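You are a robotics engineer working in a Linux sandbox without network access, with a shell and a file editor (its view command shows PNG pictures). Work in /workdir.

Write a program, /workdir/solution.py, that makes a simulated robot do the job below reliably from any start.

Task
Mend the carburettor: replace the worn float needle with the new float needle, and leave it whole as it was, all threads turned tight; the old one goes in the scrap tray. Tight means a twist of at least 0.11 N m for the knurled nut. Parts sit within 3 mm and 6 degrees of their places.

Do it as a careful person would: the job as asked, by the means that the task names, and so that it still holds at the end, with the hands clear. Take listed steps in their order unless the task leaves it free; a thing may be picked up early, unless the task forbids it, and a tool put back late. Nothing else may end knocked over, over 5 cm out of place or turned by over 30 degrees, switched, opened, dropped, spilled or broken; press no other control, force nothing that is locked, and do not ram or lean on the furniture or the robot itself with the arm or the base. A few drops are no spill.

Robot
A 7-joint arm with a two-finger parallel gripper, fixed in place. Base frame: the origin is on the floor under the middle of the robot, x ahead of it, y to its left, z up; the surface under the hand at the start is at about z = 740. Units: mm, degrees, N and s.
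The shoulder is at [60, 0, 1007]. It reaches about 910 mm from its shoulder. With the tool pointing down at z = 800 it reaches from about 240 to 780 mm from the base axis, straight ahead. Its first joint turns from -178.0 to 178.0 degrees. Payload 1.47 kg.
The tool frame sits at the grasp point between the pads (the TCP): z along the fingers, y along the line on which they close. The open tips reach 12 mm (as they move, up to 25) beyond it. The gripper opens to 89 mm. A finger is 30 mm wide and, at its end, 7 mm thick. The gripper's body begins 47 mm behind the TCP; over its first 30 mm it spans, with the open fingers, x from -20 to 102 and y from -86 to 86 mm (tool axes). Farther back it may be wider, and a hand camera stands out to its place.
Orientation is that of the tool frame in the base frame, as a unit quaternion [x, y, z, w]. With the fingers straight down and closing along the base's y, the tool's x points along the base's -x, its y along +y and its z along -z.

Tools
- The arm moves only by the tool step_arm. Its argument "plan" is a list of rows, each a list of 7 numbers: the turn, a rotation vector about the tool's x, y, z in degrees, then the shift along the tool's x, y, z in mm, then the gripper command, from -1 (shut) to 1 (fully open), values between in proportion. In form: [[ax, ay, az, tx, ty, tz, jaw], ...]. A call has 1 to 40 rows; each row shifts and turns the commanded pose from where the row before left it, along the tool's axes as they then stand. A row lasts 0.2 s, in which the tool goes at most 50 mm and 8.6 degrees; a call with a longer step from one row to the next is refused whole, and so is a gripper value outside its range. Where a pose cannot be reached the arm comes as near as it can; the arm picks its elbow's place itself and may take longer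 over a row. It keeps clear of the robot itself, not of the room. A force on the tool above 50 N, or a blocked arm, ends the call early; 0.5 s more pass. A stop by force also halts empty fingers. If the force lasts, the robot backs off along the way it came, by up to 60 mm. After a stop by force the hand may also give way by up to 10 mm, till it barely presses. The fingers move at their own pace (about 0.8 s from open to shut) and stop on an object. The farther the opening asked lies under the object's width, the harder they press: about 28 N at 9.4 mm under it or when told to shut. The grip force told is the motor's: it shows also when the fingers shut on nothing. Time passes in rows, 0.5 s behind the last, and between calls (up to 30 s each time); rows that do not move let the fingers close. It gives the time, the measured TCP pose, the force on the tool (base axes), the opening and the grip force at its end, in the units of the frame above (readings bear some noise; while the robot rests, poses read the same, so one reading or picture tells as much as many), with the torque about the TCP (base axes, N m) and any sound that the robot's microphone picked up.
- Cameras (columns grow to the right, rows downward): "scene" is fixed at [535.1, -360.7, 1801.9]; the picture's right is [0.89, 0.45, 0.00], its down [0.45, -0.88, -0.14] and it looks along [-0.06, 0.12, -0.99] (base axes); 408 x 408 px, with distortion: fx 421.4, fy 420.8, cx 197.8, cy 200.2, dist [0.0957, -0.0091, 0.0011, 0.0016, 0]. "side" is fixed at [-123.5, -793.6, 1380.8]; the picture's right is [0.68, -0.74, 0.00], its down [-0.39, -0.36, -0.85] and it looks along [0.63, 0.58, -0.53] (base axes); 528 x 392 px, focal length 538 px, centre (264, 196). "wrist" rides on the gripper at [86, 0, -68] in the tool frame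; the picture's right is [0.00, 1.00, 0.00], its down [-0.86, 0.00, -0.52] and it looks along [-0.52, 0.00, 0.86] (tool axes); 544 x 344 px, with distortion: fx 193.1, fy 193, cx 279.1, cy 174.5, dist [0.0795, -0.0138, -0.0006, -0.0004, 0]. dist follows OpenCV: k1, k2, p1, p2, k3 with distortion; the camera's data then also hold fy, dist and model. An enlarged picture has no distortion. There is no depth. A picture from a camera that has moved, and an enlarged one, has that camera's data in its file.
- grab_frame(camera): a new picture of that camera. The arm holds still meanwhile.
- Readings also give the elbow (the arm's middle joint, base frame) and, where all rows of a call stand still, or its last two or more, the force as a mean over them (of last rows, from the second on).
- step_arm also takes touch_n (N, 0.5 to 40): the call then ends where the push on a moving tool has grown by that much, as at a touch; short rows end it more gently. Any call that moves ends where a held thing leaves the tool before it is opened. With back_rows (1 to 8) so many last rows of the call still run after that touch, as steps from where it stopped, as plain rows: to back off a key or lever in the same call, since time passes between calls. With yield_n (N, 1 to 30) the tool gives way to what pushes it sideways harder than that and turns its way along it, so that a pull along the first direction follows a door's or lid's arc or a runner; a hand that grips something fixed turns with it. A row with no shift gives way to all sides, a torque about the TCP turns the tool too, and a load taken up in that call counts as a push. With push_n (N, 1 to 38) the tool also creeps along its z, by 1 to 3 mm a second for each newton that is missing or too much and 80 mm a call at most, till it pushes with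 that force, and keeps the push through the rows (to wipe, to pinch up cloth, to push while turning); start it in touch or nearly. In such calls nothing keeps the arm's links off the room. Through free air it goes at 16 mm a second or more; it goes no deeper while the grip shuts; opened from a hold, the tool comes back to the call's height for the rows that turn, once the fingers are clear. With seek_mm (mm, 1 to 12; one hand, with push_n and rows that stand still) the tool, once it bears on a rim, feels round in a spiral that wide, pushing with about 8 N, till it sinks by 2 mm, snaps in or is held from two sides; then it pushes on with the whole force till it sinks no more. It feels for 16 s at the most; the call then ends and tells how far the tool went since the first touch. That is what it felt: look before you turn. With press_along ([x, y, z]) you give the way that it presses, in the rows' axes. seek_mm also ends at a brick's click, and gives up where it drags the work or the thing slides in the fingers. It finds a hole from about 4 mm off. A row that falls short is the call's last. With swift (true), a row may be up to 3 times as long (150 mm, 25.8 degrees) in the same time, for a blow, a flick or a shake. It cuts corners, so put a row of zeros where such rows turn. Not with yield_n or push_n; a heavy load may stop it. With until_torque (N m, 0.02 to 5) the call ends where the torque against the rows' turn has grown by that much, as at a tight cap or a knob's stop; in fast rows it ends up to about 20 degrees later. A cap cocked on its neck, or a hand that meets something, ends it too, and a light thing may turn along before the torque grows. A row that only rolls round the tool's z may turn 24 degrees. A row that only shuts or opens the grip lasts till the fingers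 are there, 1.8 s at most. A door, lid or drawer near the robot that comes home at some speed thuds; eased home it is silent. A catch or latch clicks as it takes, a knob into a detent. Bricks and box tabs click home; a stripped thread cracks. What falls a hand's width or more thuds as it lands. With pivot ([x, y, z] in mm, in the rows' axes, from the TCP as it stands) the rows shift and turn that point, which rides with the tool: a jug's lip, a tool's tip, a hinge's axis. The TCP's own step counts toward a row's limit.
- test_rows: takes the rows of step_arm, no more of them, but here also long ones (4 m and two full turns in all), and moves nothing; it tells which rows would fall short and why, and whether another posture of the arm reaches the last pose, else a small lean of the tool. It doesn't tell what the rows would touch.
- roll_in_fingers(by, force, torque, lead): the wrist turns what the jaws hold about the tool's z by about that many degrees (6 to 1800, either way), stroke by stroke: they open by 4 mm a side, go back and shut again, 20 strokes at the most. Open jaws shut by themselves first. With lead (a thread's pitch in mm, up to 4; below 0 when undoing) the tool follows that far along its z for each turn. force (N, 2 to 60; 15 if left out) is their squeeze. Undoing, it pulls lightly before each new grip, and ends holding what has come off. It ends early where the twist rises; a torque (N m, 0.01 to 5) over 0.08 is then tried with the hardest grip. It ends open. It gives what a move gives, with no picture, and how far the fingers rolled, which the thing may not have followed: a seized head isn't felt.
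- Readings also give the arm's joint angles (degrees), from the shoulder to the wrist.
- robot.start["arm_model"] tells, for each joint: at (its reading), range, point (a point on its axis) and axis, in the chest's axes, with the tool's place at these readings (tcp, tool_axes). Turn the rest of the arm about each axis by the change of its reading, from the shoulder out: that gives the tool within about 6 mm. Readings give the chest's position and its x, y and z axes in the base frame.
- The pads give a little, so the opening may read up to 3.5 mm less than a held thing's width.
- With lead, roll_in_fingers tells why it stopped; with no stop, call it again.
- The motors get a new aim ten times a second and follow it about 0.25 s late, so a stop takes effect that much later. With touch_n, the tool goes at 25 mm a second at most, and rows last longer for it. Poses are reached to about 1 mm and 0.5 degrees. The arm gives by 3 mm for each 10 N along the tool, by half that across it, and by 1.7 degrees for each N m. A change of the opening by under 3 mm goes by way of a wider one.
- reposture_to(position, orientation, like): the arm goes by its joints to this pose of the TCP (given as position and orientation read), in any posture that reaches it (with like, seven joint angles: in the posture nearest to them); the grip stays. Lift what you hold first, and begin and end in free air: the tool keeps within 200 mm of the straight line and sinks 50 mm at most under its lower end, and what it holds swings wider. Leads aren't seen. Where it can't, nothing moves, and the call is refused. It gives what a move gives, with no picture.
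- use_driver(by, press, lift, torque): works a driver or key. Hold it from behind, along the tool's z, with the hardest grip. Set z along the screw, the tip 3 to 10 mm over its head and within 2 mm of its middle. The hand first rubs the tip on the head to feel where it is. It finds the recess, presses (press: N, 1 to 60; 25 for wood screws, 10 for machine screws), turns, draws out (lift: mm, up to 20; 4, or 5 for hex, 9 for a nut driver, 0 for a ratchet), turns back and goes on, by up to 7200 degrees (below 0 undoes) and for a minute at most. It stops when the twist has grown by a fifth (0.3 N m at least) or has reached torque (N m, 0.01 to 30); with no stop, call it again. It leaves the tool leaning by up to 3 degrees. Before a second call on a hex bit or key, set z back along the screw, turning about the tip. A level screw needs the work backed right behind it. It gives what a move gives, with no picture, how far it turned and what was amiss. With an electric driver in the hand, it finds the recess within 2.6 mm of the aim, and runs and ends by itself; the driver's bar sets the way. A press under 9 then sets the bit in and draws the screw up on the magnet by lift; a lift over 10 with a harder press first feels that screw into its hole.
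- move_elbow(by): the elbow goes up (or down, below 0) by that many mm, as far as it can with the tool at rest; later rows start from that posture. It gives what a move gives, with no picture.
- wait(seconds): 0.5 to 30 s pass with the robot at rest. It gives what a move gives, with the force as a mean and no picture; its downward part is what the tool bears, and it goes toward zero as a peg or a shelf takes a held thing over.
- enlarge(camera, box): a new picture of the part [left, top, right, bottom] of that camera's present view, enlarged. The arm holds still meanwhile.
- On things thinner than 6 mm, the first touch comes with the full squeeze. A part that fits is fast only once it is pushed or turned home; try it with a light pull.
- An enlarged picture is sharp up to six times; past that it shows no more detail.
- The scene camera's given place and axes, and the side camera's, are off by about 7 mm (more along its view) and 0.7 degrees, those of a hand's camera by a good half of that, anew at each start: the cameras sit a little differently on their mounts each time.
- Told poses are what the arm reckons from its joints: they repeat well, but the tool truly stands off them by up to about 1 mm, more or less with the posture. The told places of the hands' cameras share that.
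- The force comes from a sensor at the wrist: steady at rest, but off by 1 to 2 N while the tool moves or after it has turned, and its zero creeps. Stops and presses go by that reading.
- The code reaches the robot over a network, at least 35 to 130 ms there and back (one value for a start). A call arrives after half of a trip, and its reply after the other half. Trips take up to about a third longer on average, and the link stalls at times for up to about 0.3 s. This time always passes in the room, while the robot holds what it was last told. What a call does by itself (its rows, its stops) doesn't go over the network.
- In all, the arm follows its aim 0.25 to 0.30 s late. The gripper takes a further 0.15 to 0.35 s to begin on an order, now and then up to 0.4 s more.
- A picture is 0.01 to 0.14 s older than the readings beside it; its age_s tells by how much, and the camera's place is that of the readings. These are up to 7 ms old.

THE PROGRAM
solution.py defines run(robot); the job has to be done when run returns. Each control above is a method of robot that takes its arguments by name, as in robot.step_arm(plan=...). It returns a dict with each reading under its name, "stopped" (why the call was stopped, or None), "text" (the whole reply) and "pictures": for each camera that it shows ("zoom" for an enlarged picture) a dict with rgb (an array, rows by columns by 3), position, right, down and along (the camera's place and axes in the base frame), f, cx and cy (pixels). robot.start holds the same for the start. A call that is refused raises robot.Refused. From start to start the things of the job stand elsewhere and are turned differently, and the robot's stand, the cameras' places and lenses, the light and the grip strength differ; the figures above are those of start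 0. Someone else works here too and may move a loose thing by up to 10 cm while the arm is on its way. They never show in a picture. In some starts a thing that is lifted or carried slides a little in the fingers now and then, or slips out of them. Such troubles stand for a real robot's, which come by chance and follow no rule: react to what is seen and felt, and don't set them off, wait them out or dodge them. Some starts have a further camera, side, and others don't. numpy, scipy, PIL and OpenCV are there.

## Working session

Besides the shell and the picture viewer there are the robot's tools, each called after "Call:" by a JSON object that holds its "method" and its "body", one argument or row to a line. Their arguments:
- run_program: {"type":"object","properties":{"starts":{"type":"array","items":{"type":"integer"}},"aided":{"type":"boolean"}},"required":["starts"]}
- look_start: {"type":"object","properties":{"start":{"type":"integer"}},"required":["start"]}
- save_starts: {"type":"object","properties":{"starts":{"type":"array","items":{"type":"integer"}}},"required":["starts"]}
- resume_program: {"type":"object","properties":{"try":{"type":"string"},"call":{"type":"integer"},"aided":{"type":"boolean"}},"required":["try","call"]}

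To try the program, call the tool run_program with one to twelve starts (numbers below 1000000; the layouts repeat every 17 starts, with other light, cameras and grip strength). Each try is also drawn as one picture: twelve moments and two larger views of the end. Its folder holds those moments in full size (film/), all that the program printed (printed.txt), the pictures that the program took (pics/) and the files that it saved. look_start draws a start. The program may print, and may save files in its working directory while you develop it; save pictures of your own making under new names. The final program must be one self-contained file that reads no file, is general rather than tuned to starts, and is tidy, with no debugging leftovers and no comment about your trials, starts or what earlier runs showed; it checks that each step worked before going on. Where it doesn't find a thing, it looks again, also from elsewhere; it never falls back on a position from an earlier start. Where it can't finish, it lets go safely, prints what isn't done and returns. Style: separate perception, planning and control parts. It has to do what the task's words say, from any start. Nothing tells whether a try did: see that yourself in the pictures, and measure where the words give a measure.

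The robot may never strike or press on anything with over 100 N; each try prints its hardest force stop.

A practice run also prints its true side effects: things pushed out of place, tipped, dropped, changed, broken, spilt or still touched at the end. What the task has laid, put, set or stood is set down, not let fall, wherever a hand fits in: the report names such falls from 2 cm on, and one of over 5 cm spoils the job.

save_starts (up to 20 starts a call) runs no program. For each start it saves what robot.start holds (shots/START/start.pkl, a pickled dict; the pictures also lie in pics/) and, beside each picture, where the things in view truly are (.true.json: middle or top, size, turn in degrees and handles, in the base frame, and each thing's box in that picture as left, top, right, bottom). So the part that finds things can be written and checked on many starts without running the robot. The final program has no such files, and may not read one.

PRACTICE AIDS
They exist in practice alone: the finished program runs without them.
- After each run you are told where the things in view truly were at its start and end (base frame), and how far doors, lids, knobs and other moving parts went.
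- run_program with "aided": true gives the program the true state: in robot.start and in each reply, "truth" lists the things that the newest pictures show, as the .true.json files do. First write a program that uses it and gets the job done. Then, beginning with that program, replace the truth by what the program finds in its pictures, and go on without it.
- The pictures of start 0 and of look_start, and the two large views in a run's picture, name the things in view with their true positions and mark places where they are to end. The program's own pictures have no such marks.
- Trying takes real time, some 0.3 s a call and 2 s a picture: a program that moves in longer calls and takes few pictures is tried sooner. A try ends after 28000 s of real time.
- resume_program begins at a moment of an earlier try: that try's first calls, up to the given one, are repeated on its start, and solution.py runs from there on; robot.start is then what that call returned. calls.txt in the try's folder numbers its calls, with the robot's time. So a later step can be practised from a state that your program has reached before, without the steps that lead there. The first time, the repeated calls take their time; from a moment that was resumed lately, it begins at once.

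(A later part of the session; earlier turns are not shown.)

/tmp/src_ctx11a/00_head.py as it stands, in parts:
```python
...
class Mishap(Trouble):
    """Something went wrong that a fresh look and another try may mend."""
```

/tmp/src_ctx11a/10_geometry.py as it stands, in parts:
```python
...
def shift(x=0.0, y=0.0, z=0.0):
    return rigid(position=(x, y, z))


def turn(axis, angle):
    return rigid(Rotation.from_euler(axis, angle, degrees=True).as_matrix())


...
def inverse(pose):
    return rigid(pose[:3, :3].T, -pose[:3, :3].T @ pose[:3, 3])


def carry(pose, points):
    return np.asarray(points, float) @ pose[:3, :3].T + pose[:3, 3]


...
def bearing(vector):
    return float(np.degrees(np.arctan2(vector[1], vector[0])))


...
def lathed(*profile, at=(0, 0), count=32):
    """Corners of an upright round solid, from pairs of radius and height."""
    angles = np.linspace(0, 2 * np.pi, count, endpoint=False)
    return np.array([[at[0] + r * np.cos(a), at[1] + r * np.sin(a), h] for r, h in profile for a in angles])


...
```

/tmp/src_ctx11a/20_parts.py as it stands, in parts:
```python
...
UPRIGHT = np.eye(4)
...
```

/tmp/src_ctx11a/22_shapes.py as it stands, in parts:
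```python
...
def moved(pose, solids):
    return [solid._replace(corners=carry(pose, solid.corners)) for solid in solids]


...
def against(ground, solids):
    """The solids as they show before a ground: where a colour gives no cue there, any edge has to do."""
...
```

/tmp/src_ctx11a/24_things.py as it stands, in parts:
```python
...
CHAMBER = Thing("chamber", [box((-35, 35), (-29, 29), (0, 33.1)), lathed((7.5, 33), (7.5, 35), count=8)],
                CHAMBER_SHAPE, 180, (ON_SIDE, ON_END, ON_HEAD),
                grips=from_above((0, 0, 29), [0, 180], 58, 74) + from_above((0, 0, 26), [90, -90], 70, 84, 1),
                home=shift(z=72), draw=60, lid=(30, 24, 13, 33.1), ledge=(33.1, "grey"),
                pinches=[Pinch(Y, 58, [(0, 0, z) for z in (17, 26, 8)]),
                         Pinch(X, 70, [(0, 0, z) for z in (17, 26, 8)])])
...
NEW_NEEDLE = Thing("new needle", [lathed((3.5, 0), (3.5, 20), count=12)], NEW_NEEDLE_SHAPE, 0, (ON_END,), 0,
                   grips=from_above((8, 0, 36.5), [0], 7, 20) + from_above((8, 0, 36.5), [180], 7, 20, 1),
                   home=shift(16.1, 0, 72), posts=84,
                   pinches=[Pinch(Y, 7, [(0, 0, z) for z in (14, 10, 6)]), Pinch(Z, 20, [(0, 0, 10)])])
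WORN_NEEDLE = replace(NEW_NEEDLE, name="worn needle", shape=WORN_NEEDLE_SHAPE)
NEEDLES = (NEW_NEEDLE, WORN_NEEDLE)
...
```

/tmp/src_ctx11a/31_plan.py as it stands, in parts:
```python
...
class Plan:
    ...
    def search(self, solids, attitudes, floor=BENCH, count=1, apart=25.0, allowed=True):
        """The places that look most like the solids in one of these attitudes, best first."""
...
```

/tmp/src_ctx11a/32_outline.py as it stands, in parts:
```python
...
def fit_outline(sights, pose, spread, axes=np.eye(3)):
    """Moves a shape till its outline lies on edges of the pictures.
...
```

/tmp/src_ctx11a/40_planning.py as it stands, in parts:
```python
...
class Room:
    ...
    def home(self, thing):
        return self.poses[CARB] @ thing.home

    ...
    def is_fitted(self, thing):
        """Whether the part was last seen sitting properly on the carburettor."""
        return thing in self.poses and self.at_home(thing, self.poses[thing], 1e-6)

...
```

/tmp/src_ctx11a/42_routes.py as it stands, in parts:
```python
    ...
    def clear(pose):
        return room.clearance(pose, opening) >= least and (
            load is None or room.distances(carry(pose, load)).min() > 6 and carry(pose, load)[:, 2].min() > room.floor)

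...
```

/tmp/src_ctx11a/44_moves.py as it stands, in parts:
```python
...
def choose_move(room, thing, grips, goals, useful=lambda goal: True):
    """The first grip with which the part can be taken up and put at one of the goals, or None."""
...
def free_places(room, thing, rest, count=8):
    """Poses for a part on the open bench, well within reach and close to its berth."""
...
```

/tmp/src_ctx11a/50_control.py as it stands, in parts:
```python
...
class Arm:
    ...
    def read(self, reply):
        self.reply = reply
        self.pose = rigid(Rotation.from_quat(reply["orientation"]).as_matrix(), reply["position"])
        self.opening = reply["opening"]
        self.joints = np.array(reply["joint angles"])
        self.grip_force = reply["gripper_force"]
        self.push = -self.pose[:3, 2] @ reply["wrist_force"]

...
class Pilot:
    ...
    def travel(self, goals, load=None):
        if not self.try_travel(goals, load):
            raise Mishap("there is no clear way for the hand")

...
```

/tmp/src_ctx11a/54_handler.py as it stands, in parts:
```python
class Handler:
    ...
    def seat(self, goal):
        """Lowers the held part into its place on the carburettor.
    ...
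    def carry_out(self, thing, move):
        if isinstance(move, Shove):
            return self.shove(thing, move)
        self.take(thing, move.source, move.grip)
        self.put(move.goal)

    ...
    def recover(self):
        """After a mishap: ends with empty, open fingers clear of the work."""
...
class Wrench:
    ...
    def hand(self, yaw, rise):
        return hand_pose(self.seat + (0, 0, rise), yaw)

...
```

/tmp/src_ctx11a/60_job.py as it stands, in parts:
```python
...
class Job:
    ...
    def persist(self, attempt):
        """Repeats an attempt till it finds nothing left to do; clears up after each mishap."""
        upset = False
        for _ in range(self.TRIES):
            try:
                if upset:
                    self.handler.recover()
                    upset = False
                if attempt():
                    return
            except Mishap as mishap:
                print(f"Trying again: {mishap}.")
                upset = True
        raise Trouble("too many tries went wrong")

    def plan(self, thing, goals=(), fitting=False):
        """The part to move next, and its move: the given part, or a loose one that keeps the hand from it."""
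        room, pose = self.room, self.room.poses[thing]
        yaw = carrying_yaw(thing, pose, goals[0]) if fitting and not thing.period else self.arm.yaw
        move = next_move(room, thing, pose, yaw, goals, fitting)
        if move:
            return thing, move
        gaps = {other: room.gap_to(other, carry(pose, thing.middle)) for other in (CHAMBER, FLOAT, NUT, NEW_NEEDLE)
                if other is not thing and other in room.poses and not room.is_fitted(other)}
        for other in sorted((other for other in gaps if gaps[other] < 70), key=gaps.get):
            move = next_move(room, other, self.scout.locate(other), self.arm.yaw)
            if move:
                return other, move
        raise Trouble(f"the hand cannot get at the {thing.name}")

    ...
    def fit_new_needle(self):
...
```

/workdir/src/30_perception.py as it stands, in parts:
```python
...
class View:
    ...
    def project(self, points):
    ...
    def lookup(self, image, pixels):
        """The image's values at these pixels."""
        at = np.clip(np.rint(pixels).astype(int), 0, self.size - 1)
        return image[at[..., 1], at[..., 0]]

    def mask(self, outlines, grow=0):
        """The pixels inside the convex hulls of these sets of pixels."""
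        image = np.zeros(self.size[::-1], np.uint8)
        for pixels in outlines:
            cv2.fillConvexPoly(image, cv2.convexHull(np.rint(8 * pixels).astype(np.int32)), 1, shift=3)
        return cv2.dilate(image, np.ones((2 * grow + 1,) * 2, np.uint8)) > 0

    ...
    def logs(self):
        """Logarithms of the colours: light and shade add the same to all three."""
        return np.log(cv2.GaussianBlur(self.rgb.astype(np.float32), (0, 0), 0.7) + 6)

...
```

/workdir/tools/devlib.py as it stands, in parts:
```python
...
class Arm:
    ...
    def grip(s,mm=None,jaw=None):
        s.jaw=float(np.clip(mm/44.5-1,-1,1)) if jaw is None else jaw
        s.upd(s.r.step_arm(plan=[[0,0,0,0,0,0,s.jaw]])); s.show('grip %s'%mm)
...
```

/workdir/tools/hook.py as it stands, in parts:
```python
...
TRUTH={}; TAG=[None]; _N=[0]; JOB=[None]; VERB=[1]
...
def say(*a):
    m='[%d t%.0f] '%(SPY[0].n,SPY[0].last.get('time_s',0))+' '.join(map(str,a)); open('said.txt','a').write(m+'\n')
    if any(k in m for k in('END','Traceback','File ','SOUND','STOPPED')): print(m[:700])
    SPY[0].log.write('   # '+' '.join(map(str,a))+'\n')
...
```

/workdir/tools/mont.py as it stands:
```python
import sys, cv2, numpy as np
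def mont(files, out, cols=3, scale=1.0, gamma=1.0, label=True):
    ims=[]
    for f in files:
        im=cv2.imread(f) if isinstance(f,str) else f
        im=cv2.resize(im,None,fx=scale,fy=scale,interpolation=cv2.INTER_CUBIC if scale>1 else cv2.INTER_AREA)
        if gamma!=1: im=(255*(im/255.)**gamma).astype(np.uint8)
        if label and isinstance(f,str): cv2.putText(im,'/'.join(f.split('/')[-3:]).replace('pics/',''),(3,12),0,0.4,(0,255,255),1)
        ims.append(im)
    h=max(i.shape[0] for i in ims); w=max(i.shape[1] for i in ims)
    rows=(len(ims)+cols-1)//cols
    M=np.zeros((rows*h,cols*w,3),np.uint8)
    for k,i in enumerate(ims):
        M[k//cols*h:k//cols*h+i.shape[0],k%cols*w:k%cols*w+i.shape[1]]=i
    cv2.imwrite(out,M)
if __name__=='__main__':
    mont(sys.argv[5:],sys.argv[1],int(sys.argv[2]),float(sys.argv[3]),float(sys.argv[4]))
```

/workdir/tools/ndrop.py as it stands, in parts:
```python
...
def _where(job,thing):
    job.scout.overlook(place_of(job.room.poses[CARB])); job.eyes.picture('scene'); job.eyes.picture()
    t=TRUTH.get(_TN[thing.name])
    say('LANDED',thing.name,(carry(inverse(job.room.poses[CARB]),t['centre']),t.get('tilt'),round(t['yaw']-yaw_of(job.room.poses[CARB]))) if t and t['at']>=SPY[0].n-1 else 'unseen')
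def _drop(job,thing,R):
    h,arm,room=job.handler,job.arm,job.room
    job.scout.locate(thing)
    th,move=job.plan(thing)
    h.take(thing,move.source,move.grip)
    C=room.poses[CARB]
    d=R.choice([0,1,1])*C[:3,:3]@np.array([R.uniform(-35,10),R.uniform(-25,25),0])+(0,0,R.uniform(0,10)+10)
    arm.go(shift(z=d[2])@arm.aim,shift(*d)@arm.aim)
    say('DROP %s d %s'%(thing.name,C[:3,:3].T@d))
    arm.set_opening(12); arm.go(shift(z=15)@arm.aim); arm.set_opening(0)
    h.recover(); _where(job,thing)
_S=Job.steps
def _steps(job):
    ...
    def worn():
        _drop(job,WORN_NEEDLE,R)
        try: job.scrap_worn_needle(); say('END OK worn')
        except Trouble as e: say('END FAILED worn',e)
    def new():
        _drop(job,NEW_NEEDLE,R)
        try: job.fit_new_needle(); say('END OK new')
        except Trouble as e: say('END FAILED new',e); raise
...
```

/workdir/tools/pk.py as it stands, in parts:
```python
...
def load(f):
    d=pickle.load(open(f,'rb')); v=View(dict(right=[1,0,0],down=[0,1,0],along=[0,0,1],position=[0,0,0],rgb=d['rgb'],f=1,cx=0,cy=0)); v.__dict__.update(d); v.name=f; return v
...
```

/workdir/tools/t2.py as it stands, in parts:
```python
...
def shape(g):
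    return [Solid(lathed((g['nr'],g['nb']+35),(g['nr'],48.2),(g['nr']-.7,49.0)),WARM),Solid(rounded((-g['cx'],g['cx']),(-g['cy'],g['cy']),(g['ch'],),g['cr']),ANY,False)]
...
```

View /tmp/a.png

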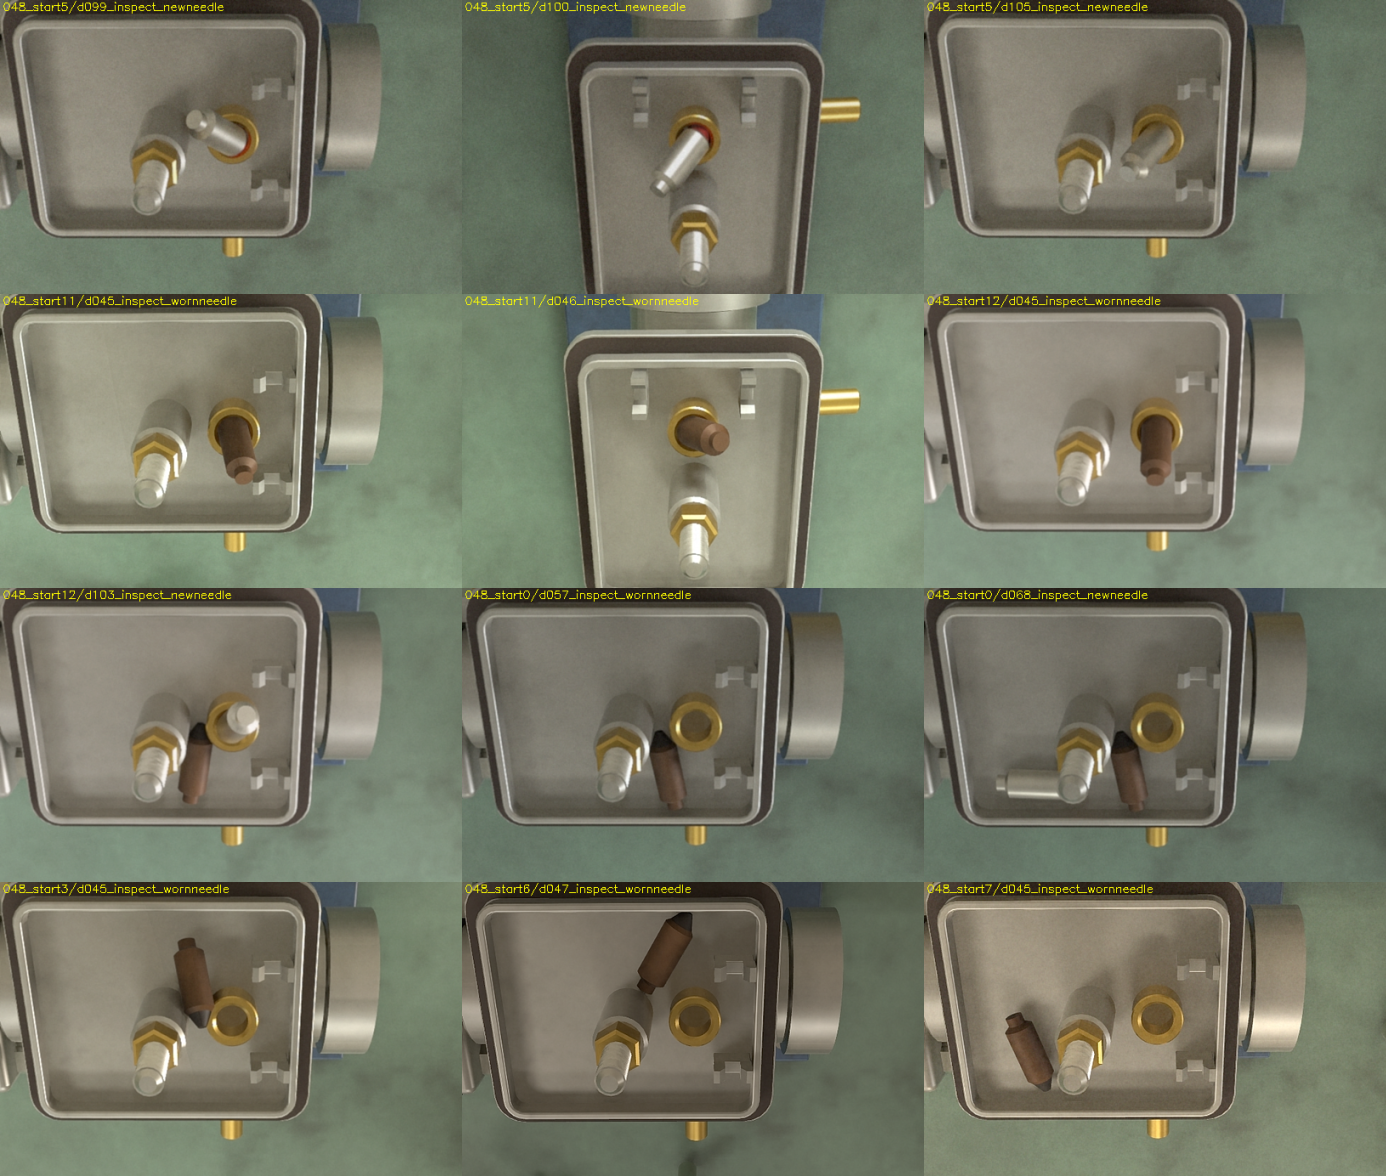

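```bash
cd /workdir; cat > /tmp/c1.py <<'E'
import sys; sys.path.insert(0,'/workdir/tools')
from pk import *
import re,random,time
from multiprocessing import Pool
cv2.setNumThreads(1)
def pairs():
    out=[]
    for f in sorted(glob.glob('/workdir/runs/0[34]*/said.txt')):
        d=f[:-8]
        if '/048' in f or '/047' in f: continue
        for l in open(f):
            m=re.search(r'confirm (new needle|worn needle) ([\d.]+) \[(.*?)\].* d(\d+)',l)
            if m and float(m.group(2))>0.42:
                p=np.array(m.group(3).split(),float)
                if abs(p[0]-16)<3 and abs(p[2]-72)<2.5: out.append((d,int(m.group(4)),m.group(1)))
    return out
COCK=[('/workdir/runs/048_start%d/'%s,n,t) for s,n,t in ((5,99,'new needle'),(5,105,'new needle'),(5,107,'new needle'),(12,103,'new needle'),(11,45,'worn needle'),(12,45,'worn needle'))]
def leaning(views,thing,seat):
    pivot=shift(z=5)
    upper=[s._replace(corners=np.maximum(s.corners,(-9,-9,8))) for s in thing.shape[1:]]
    sights=[(v,moved(inverse(pivot),against('grey',upper))) for v in views]
    starts=[pivot]+[shift(z=rise)@turn('z',h)@turn('y',lean) for h in range(0,360,30) for rise,lean in ((5.6,24),(7.5,42))]
    fits=[fit_outline(sights,seat@s,(1,1,1,8,8,0)) for s in starts]
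    return [(f.support,np.degrees(np.arccos(min(1,f.pose[2,2]))),bearing(seat[:3,:3].T@f.pose[:3,2])) for f in fits]
def do(a):
    d,n,name=a; th=NEW_NEEDLE if name[0]=='n' else WORN_NEEDLE
    vs=[load(f) for k in (n,n+1) for f in glob.glob(d+'d%03d_inspect*'%k)]
    if not vs: return None
    t=time.time(); r=leaning(vs,th,vs[0].poses['carburettor']@th.home)
    up=max([x for x in r if x[1]<9] or [(0,0,0)]); ck=max(x for x in r if x[1]>=9)
    return (ck[0]-up[0],'%s d%d %s up %.2f/%.0f cocked %.2f/%.0f/%.0f t%.1f'%(d[14:],n,name,*up[:2],*ck,time.time()-t),up[1])
if __name__=='__main__':
    P=pairs(); random.seed(0); random.shuffle(P); print(len(P))
    with Pool(2) as p:
        for r in p.map(do,COCK): print('%.2f %s'%r[:2])
        R=sorted(filter(None,p.map(do,P[:80])))
    print(np.percentile([r[0] for r in R],(0,50,90,100)),np.percentile([r[2] for r in R],(0,50,90,100)))
    for r in R[-6:]: print('%.2f %s'%r[:2])
E
time OMP_NUM_THREADS=1 python3 /tmp/c1.py
```

```text
266
0.03 048_start5/ d99 new needle up 0.58/5 cocked 0.61/25/49 t1.6
0.05 048_start5/ d105 new needle up 0.53/7 cocked 0.58/23/42 t1.8
0.09 048_start5/ d107 new needle up 0.51/4 cocked 0.60/22/51 t1.2
0.04 048_start12/ d103 new needle up 0.55/2 cocked 0.60/34/67 t1.5
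-0.01 048_start11/ d45 worn needle up 0.73/4 cocked 0.72/32/-75 t0.8
-0.01 048_start12/ d45 worn needle up 0.71/2 cocked 0.70/34/-95 t1.1
[-0.14 -0.09 -0.01  0.05] [0.42 2.29 4.03 7.  ]
-0.00 033_start159/ d47 new needle up 0.65/2 cocked 0.64/27/36 t1.2
-0.00 031_start131/ d65 worn needle up 0.74/4 cocked 0.73/14/17 t0.6
-0.00 046_start249/ d49 new needle up 0.63/1 cocked 0.62/28/46 t1.2
0.01 037_start185/ d77 new needle up 0.64/6 cocked 0.65/9/-79 t1.2
0.04 032_start148/ d59 worn needle up 0.67/7 cocked 0.71/25/-94 t0.7
0.05 032_start148/ d78 worn needle up 0.66/2 cocked 0.71/40/-91 t0.8
real	0m47.561s
user	1m20.971s
sys	0m0.414s
```

```bash
cd /workdir; grep -E "RAISE|worn|DROP|SABO" runs/032_start148/said.txt | cut -c1-130 | head -12; cat > /tmp/c2.py <<'E'
exec(open('/tmp/c1.py').read().split('def leaning')[0])
def ring_profile(v,seat):
    ring=v.project(carry(seat,lathed((5.0,8),count=48)))
    w=v.lookup(v.logs[...,1]-v.logs[...,2],ring)
    hid,near=(v.lookup(v.mask([v.project(carry(seat,lathed((r,9),(r,17))))]),ring) for r in (2.7,4.3))
    return w,hid,near
def do(a):
    d,n,name=a; th=NEW_NEEDLE
    vs=[load(f) for k in (n,n+1) for f in glob.glob(d+'d%03d_inspect*'%k)]
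    if not vs: return None
    seat=vs[0].poses['carburettor']@th.home; out=[]; s=''
    for v in vs:
        w,hid,near=ring_profile(v,seat); brass=w>np.percentile(w,80)-0.25
        out.append(((brass&hid).sum()+(~brass&~near).sum())/48)
        s+=' '+''.join('X' if b and h else 'o' if not b and not n_ else '#' if b else '.' for b,h,n_ in zip(brass,hid,near))
    return (max(out),'%s d%d %s%s'%(d[14:],n,name[0],s))
if __name__=='__main__':
    P=pairs()
    with Pool(2) as p:
        for r in p.map(do,COCK): print('%.2f %s'%r[:2])
        R=sorted(filter(None,p.map(do,P)))
    print(np.percentile([r[0] for r in R],(0,50,90,97,100)))
    for r in R[-10:]: print('%.2f %s'%r[:2])
E
time OMP_NUM_THREADS=1 python3 /tmp/c2.py
```

```text
[149 t291] DROP float from [ -6.  -0. 155.] near [-215.8  -88.4  155. ] 
[150 t292] RAISE in try_travel Mishap('the arm stopped: dropped on purpose')
[184 t347] confirm worn needle 0.81 [16.   0.3 72.6] y-0 up1.00  d045
[192 t360] take worn needle yaw 0 tilt 0 op 7.2
[193 t362] DROP worn needle from [ 24.1  -0.  138.5] near [ 24.1  -0.  150.5]
[194 t363] RAISE in try_travel Mishap('the arm stopped: dropped on purpose')
[208 t383] recognise worn needle 0.00   true tilt None next - d050
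[216 t390] spot worn needle 0.25 [-130.8   68.8   -0.4] y135 up1.00 | 0.15 [-130.9   23.7   -0.4] y135 up1.00 | 0.07 [-130.8   45.
[220 t402] confirm worn needle 0.70 [16.  -0.8 70.8] y-0 up1.00  d059
[223 t408] RAISE in take Mishap('the fingers met something on their way to the worn needle')
[235 t427] confirm worn needle 0.65 [15.8 -0.5 72.3] y-0 up1.00  d064
[238 t434] RAISE in take Mishap('the fingers met something on their way to the worn needle')
0.46 048_start5/ d99 n ##############ooooooooooooo..###XXXXXXXXX####### ##############oo...........XX###################
0.12 048_start5/ d105 n #########################ooo..........XXX####### ####################X............oo#############
0.15 048_start5/ d107 n ####################X............oo############# ########################oooo..........XXX#######
0.50 048_start12/ d103 n oooooooooooooo##################XXXXXXXXX######o #######ooooooooo......XXXXXXX###################
0.31 048_start11/ d45 w ################################.............### ####################XXXXXXX......oooooooo#######
0.27 048_start12/ d45 w ###############################............##### ####################XXXXXX.......ooooooo########
[0.   0.   0.08 0.25 0.35]
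0.25 031_start131/ d85 w #######################ooo######XXXXXXXXX####### ####################....XXXXX###############oooo
0.25 032_start148/ d78 w #############################.............###### ####################XXXXXX.......oooooo#########
0.25 036_start163/ d37 w #############################................### .......##########oooooooooooo###############....
0.25 037_start180/ d37 w #############################..............##### .....##############oooooooooooo###########......
0.27 031_start137/ d49 w ###########################o#..............##### ......############ooooooooooooo###########......
0.29 032_start148/ d59 w #############################.............###### ####################XXXXX........oooooo######ooo
0.29 032_start148/ d64 w #############################.............###### ####################XXXXXXX......ooooooo########
0.31 031_start131/ d75 w o######################oooo#####XXXXXXXXXX###### ####################....XXXXX##################o
0.31 032_start148/ d69 w ##############################............###### ####################XXXXXX.......oooooo######ooo
0.35 031_start131/ d80 w oo####################ooooo#####XXXXXXXXX######o ####################X..XXXXXX###################
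real	0m2.417s
user	0m2.481s
sys	0m0.843s
```

```bash
cd /workdir; python3 - <<'E'
p='src/60_job.py'; s=open(p).read()
s=s.replace('''                if upset:
                    self.handler.recover()
                    upset = False
''','''                if upset:
                    self.clear_up()
                    upset = False
''')
s=s.replace('''    def plan(self, thing, goals=(), fitting=False):
''','''    def clear_up(self):
        """Empties the hand.  A dropped needle may stand cocked in the seat and look right, so it is felt for there."""
        room, thing = self.room, self.handler.thing
        self.handler.recover()
        if thing in NEEDLES and room.is_fitted(thing) and not room.is_fitted(CHAMBER):
            grips = [(room.home(thing), grip._replace(gap=grip.gap + 5)) for grip in thing.grips]
            if move := choose_move(room, thing, grips, free_places(room, thing, UPRIGHT)):
                self.handler.carry_out(thing, move)

    def plan(self, thing, goals=(), fitting=False):
''')
open(p,'w').write(s)
p='tools/ndrop.py'; s=open(p).read()
s=s.replace("d=R.choice([0,1,1])*C[:3,:3]@np.array([R.uniform(-35,10),R.uniform(-25,25),0])+(0,0,R.uniform(0,10)+10)","d=C[:3,:3]@np.array([R.uniform(-1,1),R.uniform(-1,1),0])+(0,0,R.uniform(-18,5))")
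s=s.replace('''    h.recover(); _where(job,thing)
''','''    p=arm.aim; _where(job,thing); job.pilot.travel([p])
    first=[1]
    def attempt():
        if first: first.pop(); raise Mishap('dropped on purpose')
        return True
    job.persist(attempt)
''')
s=s.replace("except Trouble as e: say('END FAILED worn',e)","except Trouble as e: say('END FAILED worn',e); raise")
s=s.replace("try: job.fit_new_needle(); say('END OK new')","try: job.fit_new_needle(); say('END OK new',TRUTH['new float needle'].get('tilt'))")
open(p,'w').write(s)
E
tools/dev.sh tools/ndrop.py
```

```text
(no output)
```

Call:
{"method": "run_program", "body": {
  "starts": [5,11,12,7,9,3],
  "aided": true
}}

```text
start 5: the program ran to its end; ended at 424 s after 223 calls; force stops 0; side effects: none; picture: runs/050_start5/film.png
truly, at the start (base frame, mm): new float needle middle [540.0, -18.0, 750.0], turned -8.0 degrees; float chamber middle [405.0, -185.0, 829.0], turned -90.0 degrees; knurled nut middle [405.0, -185.0, 854.0], turned -90.0 degrees; carb scrap top [375.0, -385.0, 744.0], turned -90.0 degrees; scrap tray middle [375.0, -385.0, 752.0], turned -90.0 degrees; carburettor leaflet middle [541.0, -518.0, 873.0], turned -90.0 degrees
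truly, at the end (base frame, mm): new float needle middle [540.0, -18.0, 750.0], turned -8.0 degrees; twin float middle [328.0, 174.0, 752.0], turned -120.0 degrees; float chamber middle [434.0, 115.0, 757.0], turned -150.0 degrees; knurled nut middle [505.0, -158.0, 751.0], turned -150.0 degrees; worn float needle middle [417.0, -196.0, 816.0], turned -20.0 degrees; carb scrap top [375.0, -385.0, 744.0], turned -90.0 degrees; needle block middle [455.0, -15.0, 750.0], turned -90.0 degrees; scrap tray middle [375.0, -385.0, 752.0], turned -90.0 degrees; carburettor leaflet middle [541.0, -518.0, 873.0], turned -90.0 degrees
[107 t188] step_arm STOPPED: stopped in row 9: the held thing left the tool; the commanded pose is now the measured one
Trying again: the arm stopped: stopped in row 9: the held thing left the tool; the commanded pose is now the measured one.
Trying again: something is in the way of the chamber.
Trying again: dropped on purpose.
Trying again: the fingers have not closed on the worn needle.
[222 t413] END FAILED worn the hand cannot get at the worn needle
Stopped: the hand cannot get at the worn needle. Not done: worn; put the new needle in; n; n; n.
[223 t424] END cpu 53 j3max 45 j7max 130

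start 11: the program ran to its end; ended at 1104 s after 555 calls; force stops 0; side effects: none; picture: runs/050_start11/film.png
truly, at the start (base frame, mm): float chamber middle [455.0, -235.0, 829.0], turned -90.0 degrees; knurled nut middle [455.0, -235.0, 854.0], turned -90.0 degrees; carb scrap top [425.0, -435.0, 744.0], turned -90.0 degrees; needle block middle [505.0, -65.0, 750.0], turned -90.0 degrees; scrap tray middle [425.0, -435.0, 752.0], turned -90.0 degrees
truly, at the end (base frame, mm): new float needle middle [455.0, -251.0, 822.0], turned 14.0 degrees; twin float middle [440.0, 80.0, 752.0], turned -120.0 degrees; float chamber middle [381.0, -9.0, 757.0], turned -120.0 degrees; knurled nut middle [561.0, -204.0, 747.0], turned -119.0 degrees; worn float needle middle [426.0, -434.0, 754.0], turned -113.0 degrees; carb scrap top [425.0, -435.0, 744.0], turned -90.0 degrees; scrap tray middle [425.0, -435.0, 752.0], turned -90.0 degrees; needle block middle [505.0, -65.0, 750.0], turned -90.0 degrees; carburettor leaflet middle [594.0, -567.0, 873.0], turned -89.0 degrees
Trying again: dropped on purpose.
[218 t424] END OK worn
Trying again: dropped on purpose.
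[368 t727] END OK new 0
Trying again: dropped on purpose.
[421 t828] END OK new 0
Trying again: dropped on purpose.
[554 t1102] END OK new 0
[555 t1104] END cpu 65 j3max 58 j7max 152

start 12: the program ran to its end; ended at 2672 s after 1551 calls; force stops 0; side effects: none; picture: runs/050_start12/film.png
truly, at the start (base frame, mm): float chamber middle [156.0, -488.0, 829.0], turned -135.0 degrees; knurled nut middle [156.0, -488.0, 854.0], turned -135.0 degrees; carb scrap top [-7.0, -608.0, 744.0], turned -135.0 degrees; scrap tray middle [-7.0, -608.0, 752.0], turned -135.0 degrees; carburettor leaflet middle [-3.0, -826.0, 873.0], turned -135.0 degrees
truly, at the end (base frame, mm): new float needle middle [270.0, -372.0, 744.0], turned 129.0 degrees; twin float middle [418.0, -259.0, 753.0], turned -180.0 degrees; float chamber middle [444.0, -286.0, 768.0], turned -179.0 degrees; knurled nut middle [250.0, -541.0, 747.0], turned -145.0 degrees; carb scrap top [-7.0, -608.0, 744.0], turned -135.0 degrees; needle block middle [311.0, -403.0, 750.0], turned -135.0 degrees
Trying again: dropped on purpose.
[214 t410] END OK worn
Trying again: dropped on purpose.
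Trying again: something is in the way of the chamber.
[430 t804] END OK new 0
Trying again: dropped on purpose.
[458 t855] step_arm STOPPED: stopped in row 25: the held thing left the tool; the commanded pose is now the measured one
Trying again: the arm stopped: stopped in row 25: the held thing left the tool; the commanded pose is now the measured one.
[493 t906] step_arm STOPPED: stopped in row 15: the held thing left the tool; the commanded pose is now the measured one
Trying again: the arm stopped: stopped in row 15: the held thing left the tool; the commanded pose is now the measured one.
Trying again: the fingers met something on their way to the chamber.
Trying again: the fingers met something on their way to the chamber.
Trying again: the fingers met something on their way to the chamber.
Trying again: the fingers met something on their way to the chamber.
Trying again: the fingers have not closed on the chamber.
Trying again: the fingers met something on their way to the chamber.
Trying again: the fingers met something on their way to the chamber.
Trying again: the fingers have not closed on the chamber.
Trying again: the fingers met something on their way to the chamber.
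Trying again: the fingers met something on their way to the chamber.
Trying again: the fingers met something on their way to the chamber.
Trying again: the fingers met something on their way to the chamber.
[1550 t2671] END FAILED new too many tries went wrong
Stopped: too many tries went wrong. Not done: n; n.
[1551 t2672] END cpu 312 j3max 65 j7max 159

start 7: the program ran to its end; ended at 1334 s after 681 calls; force stops 0; side effects: none; picture: runs/050_start7/film.png
truly, at the start (base frame, mm): float chamber middle [453.0, 262.0, 829.0], turned -45.0 degrees; knurled nut middle [453.0, 262.0, 854.0], turned -45.0 degrees; carb scrap top [516.0, 362.0, 744.0], turned -138.0 degrees
truly, at the end (base frame, mm): new float needle middle [464.0, 250.0, 822.0], turned 11.0 degrees; twin float middle [498.0, 92.0, 752.0], turned 0.0 degrees; float chamber middle [241.0, 367.0, 757.0], turned 0.0 degrees; knurled nut middle [324.0, 494.0, 747.0], turned 16.0 degrees; carb scrap top [516.0, 362.0, 744.0], turned -138.0 degrees; scrap tray middle [516.0, 362.0, 752.0], turned -138.0 degrees; needle block middle [368.0, 417.0, 750.0], turned -45.0 degrees; carburettor leaflet middle [729.0, 145.0, 873.0], turned -46.0 degrees
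Trying again: dropped on purpose.
[226 t449] END OK worn
Trying again: dropped on purpose.
[383 t767] END OK new 0
Trying again: dropped on purpose.
[538 t1057] END OK new 0
Trying again: dropped on purpose.
[680 t1332] END OK new 0
[681 t1334] END cpu 72 j3max 62 j7max 157

start 9: the program ran to its end; ended at 842 s after 425 calls; force stops 0; side effects: none; picture: runs/050_start9/film.png
truly, at the start (base frame, mm): float chamber middle [405.0, -235.0, 829.0], turned -90.0 degrees; knurled nut middle [405.0, -235.0, 854.0], turned -90.0 degrees; carb scrap top [375.0, -435.0, 744.0], turned -90.0 degrees; needle block middle [455.0, -65.0, 750.0], turned -90.0 degrees
truly, at the end (base frame, mm): new float needle middle [393.0, -226.0, 815.0], turned -155.0 degrees; twin float middle [495.0, 80.0, 752.0], turned -120.0 degrees; float chamber middle [376.0, 96.0, 757.0], turned -120.0 degrees; knurled nut middle [511.0, -207.0, 747.0], turned 63.0 degrees; worn float needle middle [376.0, -436.0, 754.0], turned -150.0 degrees; carb scrap top [375.0, -435.0, 744.0], turned -90.0 degrees; scrap tray middle [375.0, -435.0, 752.0], turned -90.0 degrees; needle block middle [455.0, -65.0, 750.0], turned -90.0 degrees; carburettor leaflet middle [549.0, -580.0, 873.0], turned -90.0 degrees
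Trying again: dropped on purpose.
[230 t448] END OK worn
Trying again: dropped on purpose.
[392 t777] END OK new 0
Trying again: dropped on purpose.
Trying again: the fingers have not closed on the new needle.
[424 t832] END FAILED new the hand cannot get at the new needle
Stopped: the hand cannot get at the new needle. Not done: n; n.
[425 t842] END cpu 57 j3max 115 j7max 133

start 3: the program ran to its end; ended at 982 s after 486 calls; force stops 0; side effects: none; picture: runs/050_start3/film.png
truly, at the start (base frame, mm): new float needle middle [472.0, 432.0, 750.0], turned -162.0 degrees; float chamber middle [523.0, 191.0, 829.0], turned -45.0 degrees; knurled nut middle [523.0, 191.0, 854.0], turned -45.0 degrees; carb scrap top [578.0, 289.0, 744.0], turned 62.0 degrees; needle block middle [438.0, 346.0, 750.0], turned -45.0 degrees; scrap tray middle [578.0, 289.0, 752.0], turned 62.0 degrees
truly, at the end (base frame, mm): new float needle middle [543.0, 192.0, 818.0], turned 153.0 degrees; twin float middle [481.0, 63.0, 752.0], turned -90.0 degrees; float chamber middle [311.0, 297.0, 757.0], turned -90.0 degrees; knurled nut middle [662.0, 173.0, 747.0], turned 62.0 degrees; carb scrap top [578.0, 289.0, 744.0], turned 62.0 degrees; carburettor leaflet middle [804.0, -32.0, 873.0], turned -62.0 degrees
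[107 t202] step_arm STOPPED: stopped in row 22: the held thing left the tool; the commanded pose is now the measured one
Trying again: the arm stopped: stopped in row 22: the held thing left the tool; the commanded pose is now the measured one.
[129 t265] step_arm STOPPED: stopped in row 1: the held thing left the tool; the commanded pose is now the measured one
Trying again: the arm stopped: stopped in row 1: the held thing left the tool; the commanded pose is now the measured one.
Trying again: dropped on purpose.
[226 t469] END OK worn
Trying again: dropped on purpose.
[375 t776] END OK new 0
Trying again: dropped on purpose.
[428 t878] END OK new 0
Trying again: dropped on purpose.
Trying again: the fingers have not closed on the new needle.
[485 t972] END FAILED new the hand cannot get at the new needle
Stopped: the hand cannot get at the new needle. Not done: n.
[486 t982] END cpu 71 j3max 53 j7max 171
```

```bash
cd /workdir; for d in runs/050_start*; do echo -n "== $d: "; grep -E "LANDED|END (OK|FAILED)" $d/said.txt | sed -E 's/.*LANDED (...).* needle \(array\(\[(.*)\]\), ([0-9]+).*/\1[\2] \3/; s/.*END (OK|FAILED).*/\1;/' | tr -s ' \n' ' '; echo; done; echo; sed -n '/\[1[01][0-9] /,/\[16[0-9] /p' runs/050_start5/said.txt | cut -c1-150 | head -14; echo; grep -B6 -A3 "in the way of the chamber" runs/050_start12/said.txt | cut -c1-150;  sed -n '/\[458 /,/\[640 /p' runs/050_start12/said.txt | cut -c1-170 | head -50
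```

```text
== runs/050_start11: wor[16.2, 0. , 81.3] 0 OK; new[20.2, 1. , 83.3] 48 OK; new[16.2, 0. , 81.3] 0 OK; new[15.2, 0. , 81.3] 12 OK; 
== runs/050_start12: wor[17.9, -2.6, 83.5] 43 OK; new[17.9, -1.2, 82.5] 24 OK; new[13. , -0.5, 82.5] 33 FAILED; 
== runs/050_start3: wor[15.6, -0.1, 82.1] 6 OK; new[17. , 1.3, 83.1] 19 OK; new[16.3, 0.6, 82.1] 3 OK; new[13.5, 14.8, 78.1] 115 FAILED; 
== runs/050_start5: wor[11.1, 11.9, 75.9] 90 FAILED; 
== runs/050_start7: wor[20.4, 0.3, 85. ] 50 OK; new[14.8, -1. , 84. ] 27 OK; new[14.1, -0.3, 84. ] 28 OK; new[14.1, 2.5, 84. ] 33 OK; 
== runs/050_start9: wor[16.2, 0.8, 82.4] 10 OK; new[15.2, 1.8, 83.4] 32 OK; new[ -8.8, -12.3, 75.4] 90 FAILED; 

[106 t186] undo done range 180
[107 t188] step_arm STOPPED: stopped in row 9: the held thing left the tool; the commanded pose is now the measured one
[107 t188] RAISE in try_travel Mishap('the arm stopped: stopped in row 9: the held thing left the tool; the commanded pose is now the measured one')
[109 t190] recover done
[113 t199] recognise nut 0.59 [-16.   56.7  10.9] y-103 up0.00 err [-0.1 -0.3  0. ] true tilt 90 next 0.59/1 d025
[119 t208] confirm chamber 0.56 [ 0.1 -0.4 71.6] y0 up1.00 err [-0.  -0.   0.2] d027
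[126 t222] take chamber yaw -180 tilt 0 op 58.0
[128 t226] slide_in_hand chamber 0.28 shift [-0.  0. -0.] err [-2.9 -5.1 21.9] d029
[129 t228] lower chamber [-300.   -15.    -0.1] y-30 up1.00 yaw 150 tilt 0 short 20.3
[132 t232] slide_in_hand chamber 0.30 shift [-0.  0. -0.] err [-5.1 -2.9 21.8] d030
[133 t234] lower chamber [-300.    30.    -0.1] y-60 up1.00 yaw 120 tilt 0 short 20.2
[135 t236] recover done
[139 t243] recognise chamber 0.64 [-299.5   29.9   -0.1] y120 up1.00 err [ 0.2 -0.4  0.4] true tilt 0 next 0.51/-1 d031
[144 t253] confirm float 0.52 [ 0.1 -0.5 71.4] y1 up1.00 err [-0.3  0.4 -0.5] d033

[458 t855] step_arm STOPPED: stopped in row 25: the held thing left the tool; the commanded pose is now the measured one
[458 t855] RAISE in try_travel Mishap('the arm stopped: stopped in row 25: the held thing left the tool; the commanded pose is now the measured one')
[460 t857] recover done
[464 t864] recognise new needle 0.00   true tilt 90 next - d109
[468 t869] note_loose_furniture scrap tray [199.6 -30.6  -0.1] y180 needle block [-169.    48.5   -0.1] y-180
[478 t873] spot new needle 0.60 [-49.2 -69.9   3.4] y-45 up0.00 | 0.48 [-316.3   -0.4   -0.1] y135 up1.00 | 0.44 [133.2  29.6  -0.1] y135 up1.00
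[484 t887] recognise new needle 0.63 [-49.8 -68.    3.4] y-47 up0.00 err [ 0.1 -0.4 -0.1] true tilt 90 next 0.43/0 d122
[492 t902] take new needle yaw -47 tilt -30 op 6.9
[493 t906] step_arm STOPPED: stopped in row 15: the held thing left the tool; the commanded pose is now the measured one
[493 t906] RAISE in try_travel Mishap('the arm stopped: stopped in row 15: the held thing left the tool; the commanded pose is now the measured one')
[495 t908] recover done
[499 t915] recognise new needle 0.65 [-152.5   -2.8    3.4] y174 up0.00 err [-0.3 -0.5 -0.1] true tilt 90 next 0.31/0 d124
[503 t921] recognise new needle 0.62 [-152.3   -2.6    3.5] y175 up0.00 err [-0.4 -0.7 -0. ] true tilt 90 next 0.39/1 d126
[507 t929] recognise chamber 0.42 [-343.2   52.9   -0. ] y134 up1.00 err [ 2.5  1.8 -9. ] true tilt 17 next 0.38/-1 d128
[510 t935] note_loose_furniture needle block [-168.7   48.5   -0.1] y-180
[520 t939] spot chamber 0.61 [-337.7   54.1   -0.1] y135 up1.00 | 0.20 [-74.1 214.8  34.9] y-15 up0.00 | 0.12 [-433.5  216.    34.9] y-165 up0.00
[524 t948] recognise chamber 0.45 [-342.3   54.1   -0. ] y138 up1.00 err [ 2.8  0.3 -9. ] true tilt 17 next 0.38/-1 d140
[532 t961] confirm chamber 0.36 [ 0.3 -4.4 69.6] y0 up1.00 err [-281.4 -199.    60.6] d142
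[532 t961] askew chamber 0.50 [-0.2  2.9 71.4] y1 up0.84 err [-268.5 -209.4   59.6] plausible [0, 0, 0] d142
[540 t976] askew chamber 0.56 [ 1.8  1.  68.1] y2 up0.96 err [-274.5 -202.    58.3] plausible [0, 0, 0] d144
[548 t992] recognise chamber 0.00   true tilt 17 next - d146
[551 t1001] RAISE in take Mishap('the fingers met something on their way to the chamber')
[553 t1003] recover done
[557 t1009] recognise chamber 0.41 [-345.6   55.3   -0.1] y133 up1.00 err [  2.9   1.8 -10.1] true tilt 19 next 0.37/-1 d148
[560 t1014] note_loose_furniture needle block [-169.5   48.2   -0.1] y-180
[570 t1018] spot chamber 0.58 [-343.    53.5   -0.1] y135 up1.00 | 0.20 [-73.6 214.2  34.9] y-15 up0.00 | 0.12 [-151.7  216.7   34.9] y-165 up0.00
[576 t1029] recognise chamber 0.43 [-344.    57.2   -0. ] y137 up1.00 err [  3.1  -0.6 -10.1] true tilt 19 next 0.37/-1 d160
[581 t1039] confirm chamber 0.36 [-0.7  1.9 74.7] y0 up1.00 err [-279.2 -202.9   64.7] d162
[581 t1039] askew chamber 0.51 [-3.2  1.4 72.7] y5 up0.84 err [-270.2 -195.9   59.9] plausible [0, 0, 0] d162
[585 t1051] askew chamber 0.56 [ 1.7  0.9 67.7] y2 up0.96 err [-277.4 -202.    56.9] plausible [0, 0, 0] d164
[589 t1063] recognise chamber 0.00   true tilt 19 next - d166
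[593 t1077] recognise chamber 0.00   true tilt 19 next - d168
[597 t1085] recognise chamber 0.00   true tilt 19 next - d170
[600 t1094] RAISE in take Mishap('the fingers met something on their way to the chamber')
[602 t1095] recover done
[606 t1101] recognise chamber 0.40 [-343.    52.2    0. ] y133 up1.00 err [ -1.    2.2 -10. ] true tilt 19 next 0.36/-1 d172
[609 t1107] note_loose_furniture needle block [-169.4   48.7   -0.1] y-180
[619 t1111] spot chamber 0.59 [-342.7   54.7   -0.1] y135 up1.00 | 0.17 [-39.5 215.5  34.9] y-165 up0.00 | 0.11 [-46.   19.6  34.9] y-135 up0.00
[623 t1120] recognise chamber 0.44 [-345.1   56.5   -0. ] y135 up1.00 err [  3.4   0.6 -10. ] true tilt 19 next 0.38/-1 d184
[627 t1130] confirm chamber 0.37 [ 0.3 -4.3 69.2] y0 up1.00 err [-284.4 -199.1   59.2] d186
[627 t1130] askew chamber 0.51 [-3.2  1.6 72.1] y5 up0.85 err [-270.2 -196.2   59.5] plausible [0, 0, 0] d186
[631 t1141] askew chamber 0.55 [ 7.2  9.5 72. ] y91 up0.98 err [-276.7 -212.2   61.6] plausible [0, 0, 0] d188
[635 t1151] recognise chamber 0.00   true tilt 19 next - d190
[639 t1165] recognise chamber 0.00   true tilt 19 next - d192
[643 t1173] recognise chamber 0.00   true tilt 19 next - d194
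[646 t1183] RAISE in take Mishap('the fingers met something on their way to the chamber')
[648 t1185] recover done
[652 t1191] recognise chamber 0.42 [-345.9   55.4   -0.1] y135 up1.00 err [  2.2   2.  -10.1] true tilt 19 next 0.37/-1 d196
[655 t1196] note_loose_furniture needle block [-169.5   48.3   -0.1] y-180
[665 t1200] spot chamber 0.59 [-341.    56.1   -0.1] y135 up1.00 | 0.21 [-77.4 216.8  34.9] y-15 up0.00 | 0.11 [-396.6  218.3   34.9] y-165 up0.00
```

```bash
cd /workdir; sed -n '1,/\[458 /p' runs/050_start12/said.txt | grep -E "float|chamber|RAISE" | cut -c1-170; grep -n "Trying again: something" runs/050_start12/log.txt | head -2
```

```text
[120 t209] confirm chamber 0.57 [ 1.2  1.2 72.3] y0 up1.00 err [-0.6 -1.1  1.3] d028
[125 t221] take chamber yaw -180 tilt 0 op 58.0
[127 t224] slide_in_hand chamber 0.46 shift [0.4 0.  1. ] err [-0.4  0.2 -0.3] d030
[129 t228] lower chamber [-165.   -75.    -0.1] y-45 up1.00 yaw 135 tilt 0 short 3.8
[135 t237] recognise chamber 0.61 [-164.5  -75.4    0. ] y135 up1.00 err [ 0.3 -0.9  1. ] true tilt 0 next 0.49/-1 d031
[139 t245] confirm float 0.48 [ 0.3 -0.7 71.5] y1 up1.00 err [-0.3 -0.3 -0. ] d033
[144 t257] take float yaw -180 tilt 0 op 44.8
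[146 t261] slide_in_hand float 0.58 shift [ 0.2 -0.   0.6] err [-0.5  0.1 -0.3] d035
[148 t266] lower float [-285.   -45.    -0.1] y-45 up1.00 yaw 135 tilt 0 short -0.1
[156 t276] recognise float 0.58 [-285.3  -45.6    0. ] y-44 up1.00 err [ 0.2 -0.   0.5] true tilt 0 next 0.38/-1 d036
[275 t532] recognise chamber 0.61 [-164.4  -75.7   -0.1] y135 up1.00 err [ 0.  -0.7  0.9] true tilt 0 next 0.49/-1 d063
[280 t543] take chamber yaw 135 tilt 0 op 58.0
[282 t546] slide_in_hand chamber 0.46 shift [0.3 0.  1.2] err [-0.4 -0.3 -0.1] d065
[285 t554] lower chamber [ 0.  0. 72.] y0 up1.00 yaw -180 tilt 0 short 0.5
[291 t562] confirm chamber 0.55 [ 0.6  0.3 71.8] y-0 up1.00 err [-0.6 -0.7  0.8] d066
[344 t653] confirm chamber 0.57 [ 1.3  1.  72.1] y-0 up1.00 err [-0.6 -1.2  1.1] d074
[351 t667] take chamber yaw -0 tilt 0 op 58.0
[353 t672] slide_in_hand chamber 0.48 shift [-0.6  0.   0.7] err [ 0.5 -0.6 -0.1] d076
[354 t673] lower chamber [-375.    15.    -0.1] y-45 up1.00 yaw -45 tilt 0 short 21.7
[357 t677] slide_in_hand chamber 0.49 shift [-0.7  0.   0.8] err [ 0.3 -0.2 -0.5] d077
[358 t679] lower chamber [-345.    60.    -0.1] y-45 up1.00 yaw -45 tilt 0 short 22.3
[364 t687] recognise chamber 0.43 [-342.8   52.1    0.1] y135 up1.00 err [ 1.7  2.1 -8.9] true tilt 17 next 0.37/-1 d078
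[377 t697] spot chamber 0.60 [-338.9   51.3   -0.1] y135 up1.00 | 0.16 [-38.6 215.   34.9] y-165 up0.00 | 0.10 [-40.5   5.5  34.9] y-165 up0.00
[381 t706] recognise chamber 0.44 [-342.2   54.1    0. ] y138 up1.00 err [ 2.7  0.3 -9. ] true tilt 17 next 0.38/-1 d090
[387 t717] confirm chamber 0.35 [-0.4 -4.  71.9] y0 up1.00 err [-281.6 -199.1   62.8] d092
[387 t717] askew chamber 0.51 [-3.4  1.4 72.9] y5 up0.84 err [-267.  -195.9   61.1] plausible [0, 0, 0] d092
[395 t732] askew chamber 0.55 [ 7.4  9.5 73.8] y90 up0.98 err [-273.9 -212.6   64.4] plausible [0, 0, 0] d094
[403 t747] recognise chamber 0.00   true tilt 17 next - d096
[409 t763] recognise chamber 0.00   true tilt 17 next - d098
```

```bash
cd /workdir; cat > /tmp/m1.py <<'E'
import glob,re,numpy as np
n=0
for f in sorted(glob.glob('/workdir/runs/0[2-5]*/said.txt')):
    txt=open(f).read()
    if 'END cpu' not in txt or int(f.split('/')[3][:3])<29: continue
    n+=1; pos={}; puts=[]; ev=[]
    for l in txt.splitlines():
        c=re.match(r'\[(\d+)',l); c=int(c.group(1)) if c else 0
        m=re.search(r'take ([a-z ]+) yaw',l)
        if m: pos.pop(m.group(1),None)
        if 'shove' in l or 'fingers' in l or 'DROP' in l: pos.clear()
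        m=re.search(r'lower ([a-z ]+) \[(.*?)\].*short (\S+)',l)
        if m:
            p=np.array(m.group(2).split(),float); puts.append((c,m.group(1),p))
            if p[2]<5 and float(m.group(3))>12: ev.append('INWAY %s@%d'%(m.group(1),c))
            if p[2]<5: pos[m.group(1)]=(p,c)
        m=re.search(r'recognise ([a-z ]+) ([\d.]+) \[(.*?)\]',l)
        if m and float(m.group(2))>0.5:
            p=np.array(m.group(3).split(),float); k=m.group(1)
            if k in pos and 35<np.linalg.norm(p[:2]-pos[k][0][:2]):
                btw=['%s%.0f/%.0f'%(b[1][:2],np.linalg.norm(b[2][:2]-pos[k][0][:2]),np.linalg.norm(b[2][:2]-p[:2])) for b in puts if b[0]>pos[k][1] and b[2][2]<3]
                ev.append('%s %d-%d d%.0f %s'%(k,pos[k][1],c,np.linalg.norm(p[:2]-pos[k][0][:2]),' '.join(btw)))
            pos[k]=(p,c)
    if ev: print(f.split('/')[3],' | '.join(ev))
print(n)
E
python3 /tmp/m1.py
```

```text
032_start139 INWAY chamber@292 | INWAY chamber@296 | INWAY chamber@300 | INWAY chamber@305 | INWAY chamber@310 | INWAY chamber@315
033_start158 chamber 348-403 d74 
037_start179 INWAY chamber@300 | INWAY chamber@304
039_start200 chamber 441-447 d59 
041_start12 INWAY chamber@216
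041_start9 INWAY chamber@393 | INWAY chamber@397
043_start222 chamber 199-298 d95 fl114/172
046_start250 chamber 135-241 d92 fl106/186
046_start252 chamber 165-267 d62 fl200/174
048_start5 INWAY chamber@131 | INWAY chamber@136
049_start266 INWAY float@261
050_start12 INWAY chamber@354 | INWAY chamber@358
050_start5 INWAY chamber@129 | INWAY chamber@133
176
```

```bash
cd /workdir; for r in 032_start139 037_start179 041_start12 041_start9 048_start5; do grep -B1 -E "lower chamber.*short [12][0-9]\." runs/$r/said.txt | head -2 | cut -c1-120; done; python3 tools/pk.py /tmp/a.png 3 0.8 runs/050_start5/d029_* runs/050_start5/d030_* runs/050_start12/d076_*
```

```text
[291 t580] slide_in_hand chamber 0.24 shift [-0.  0. -0.]  d077
[292 t581] lower chamber [-165.   -75.    -0.5] y75 up1.00 yaw -15 tilt 70 short 28.4
[391 t678] slide_in_hand chamber 0.32 shift [-3.8 -0.   3.6] err [ 0.3 15.1  5.1] d110
[393 t681] lower chamber [-345.    45.     0.4] y90 up1.00 yaw -0 tilt 70 short 20.2
[130 t230] slide_in_hand chamber 0.29 shift [-0.  0. -0.] err [-1.7 -3.2 24. ] d030
[131 t231] lower chamber [-300.   -15.    -0.2] y-30 up1.00 yaw 150 tilt 0 short 22.7
```

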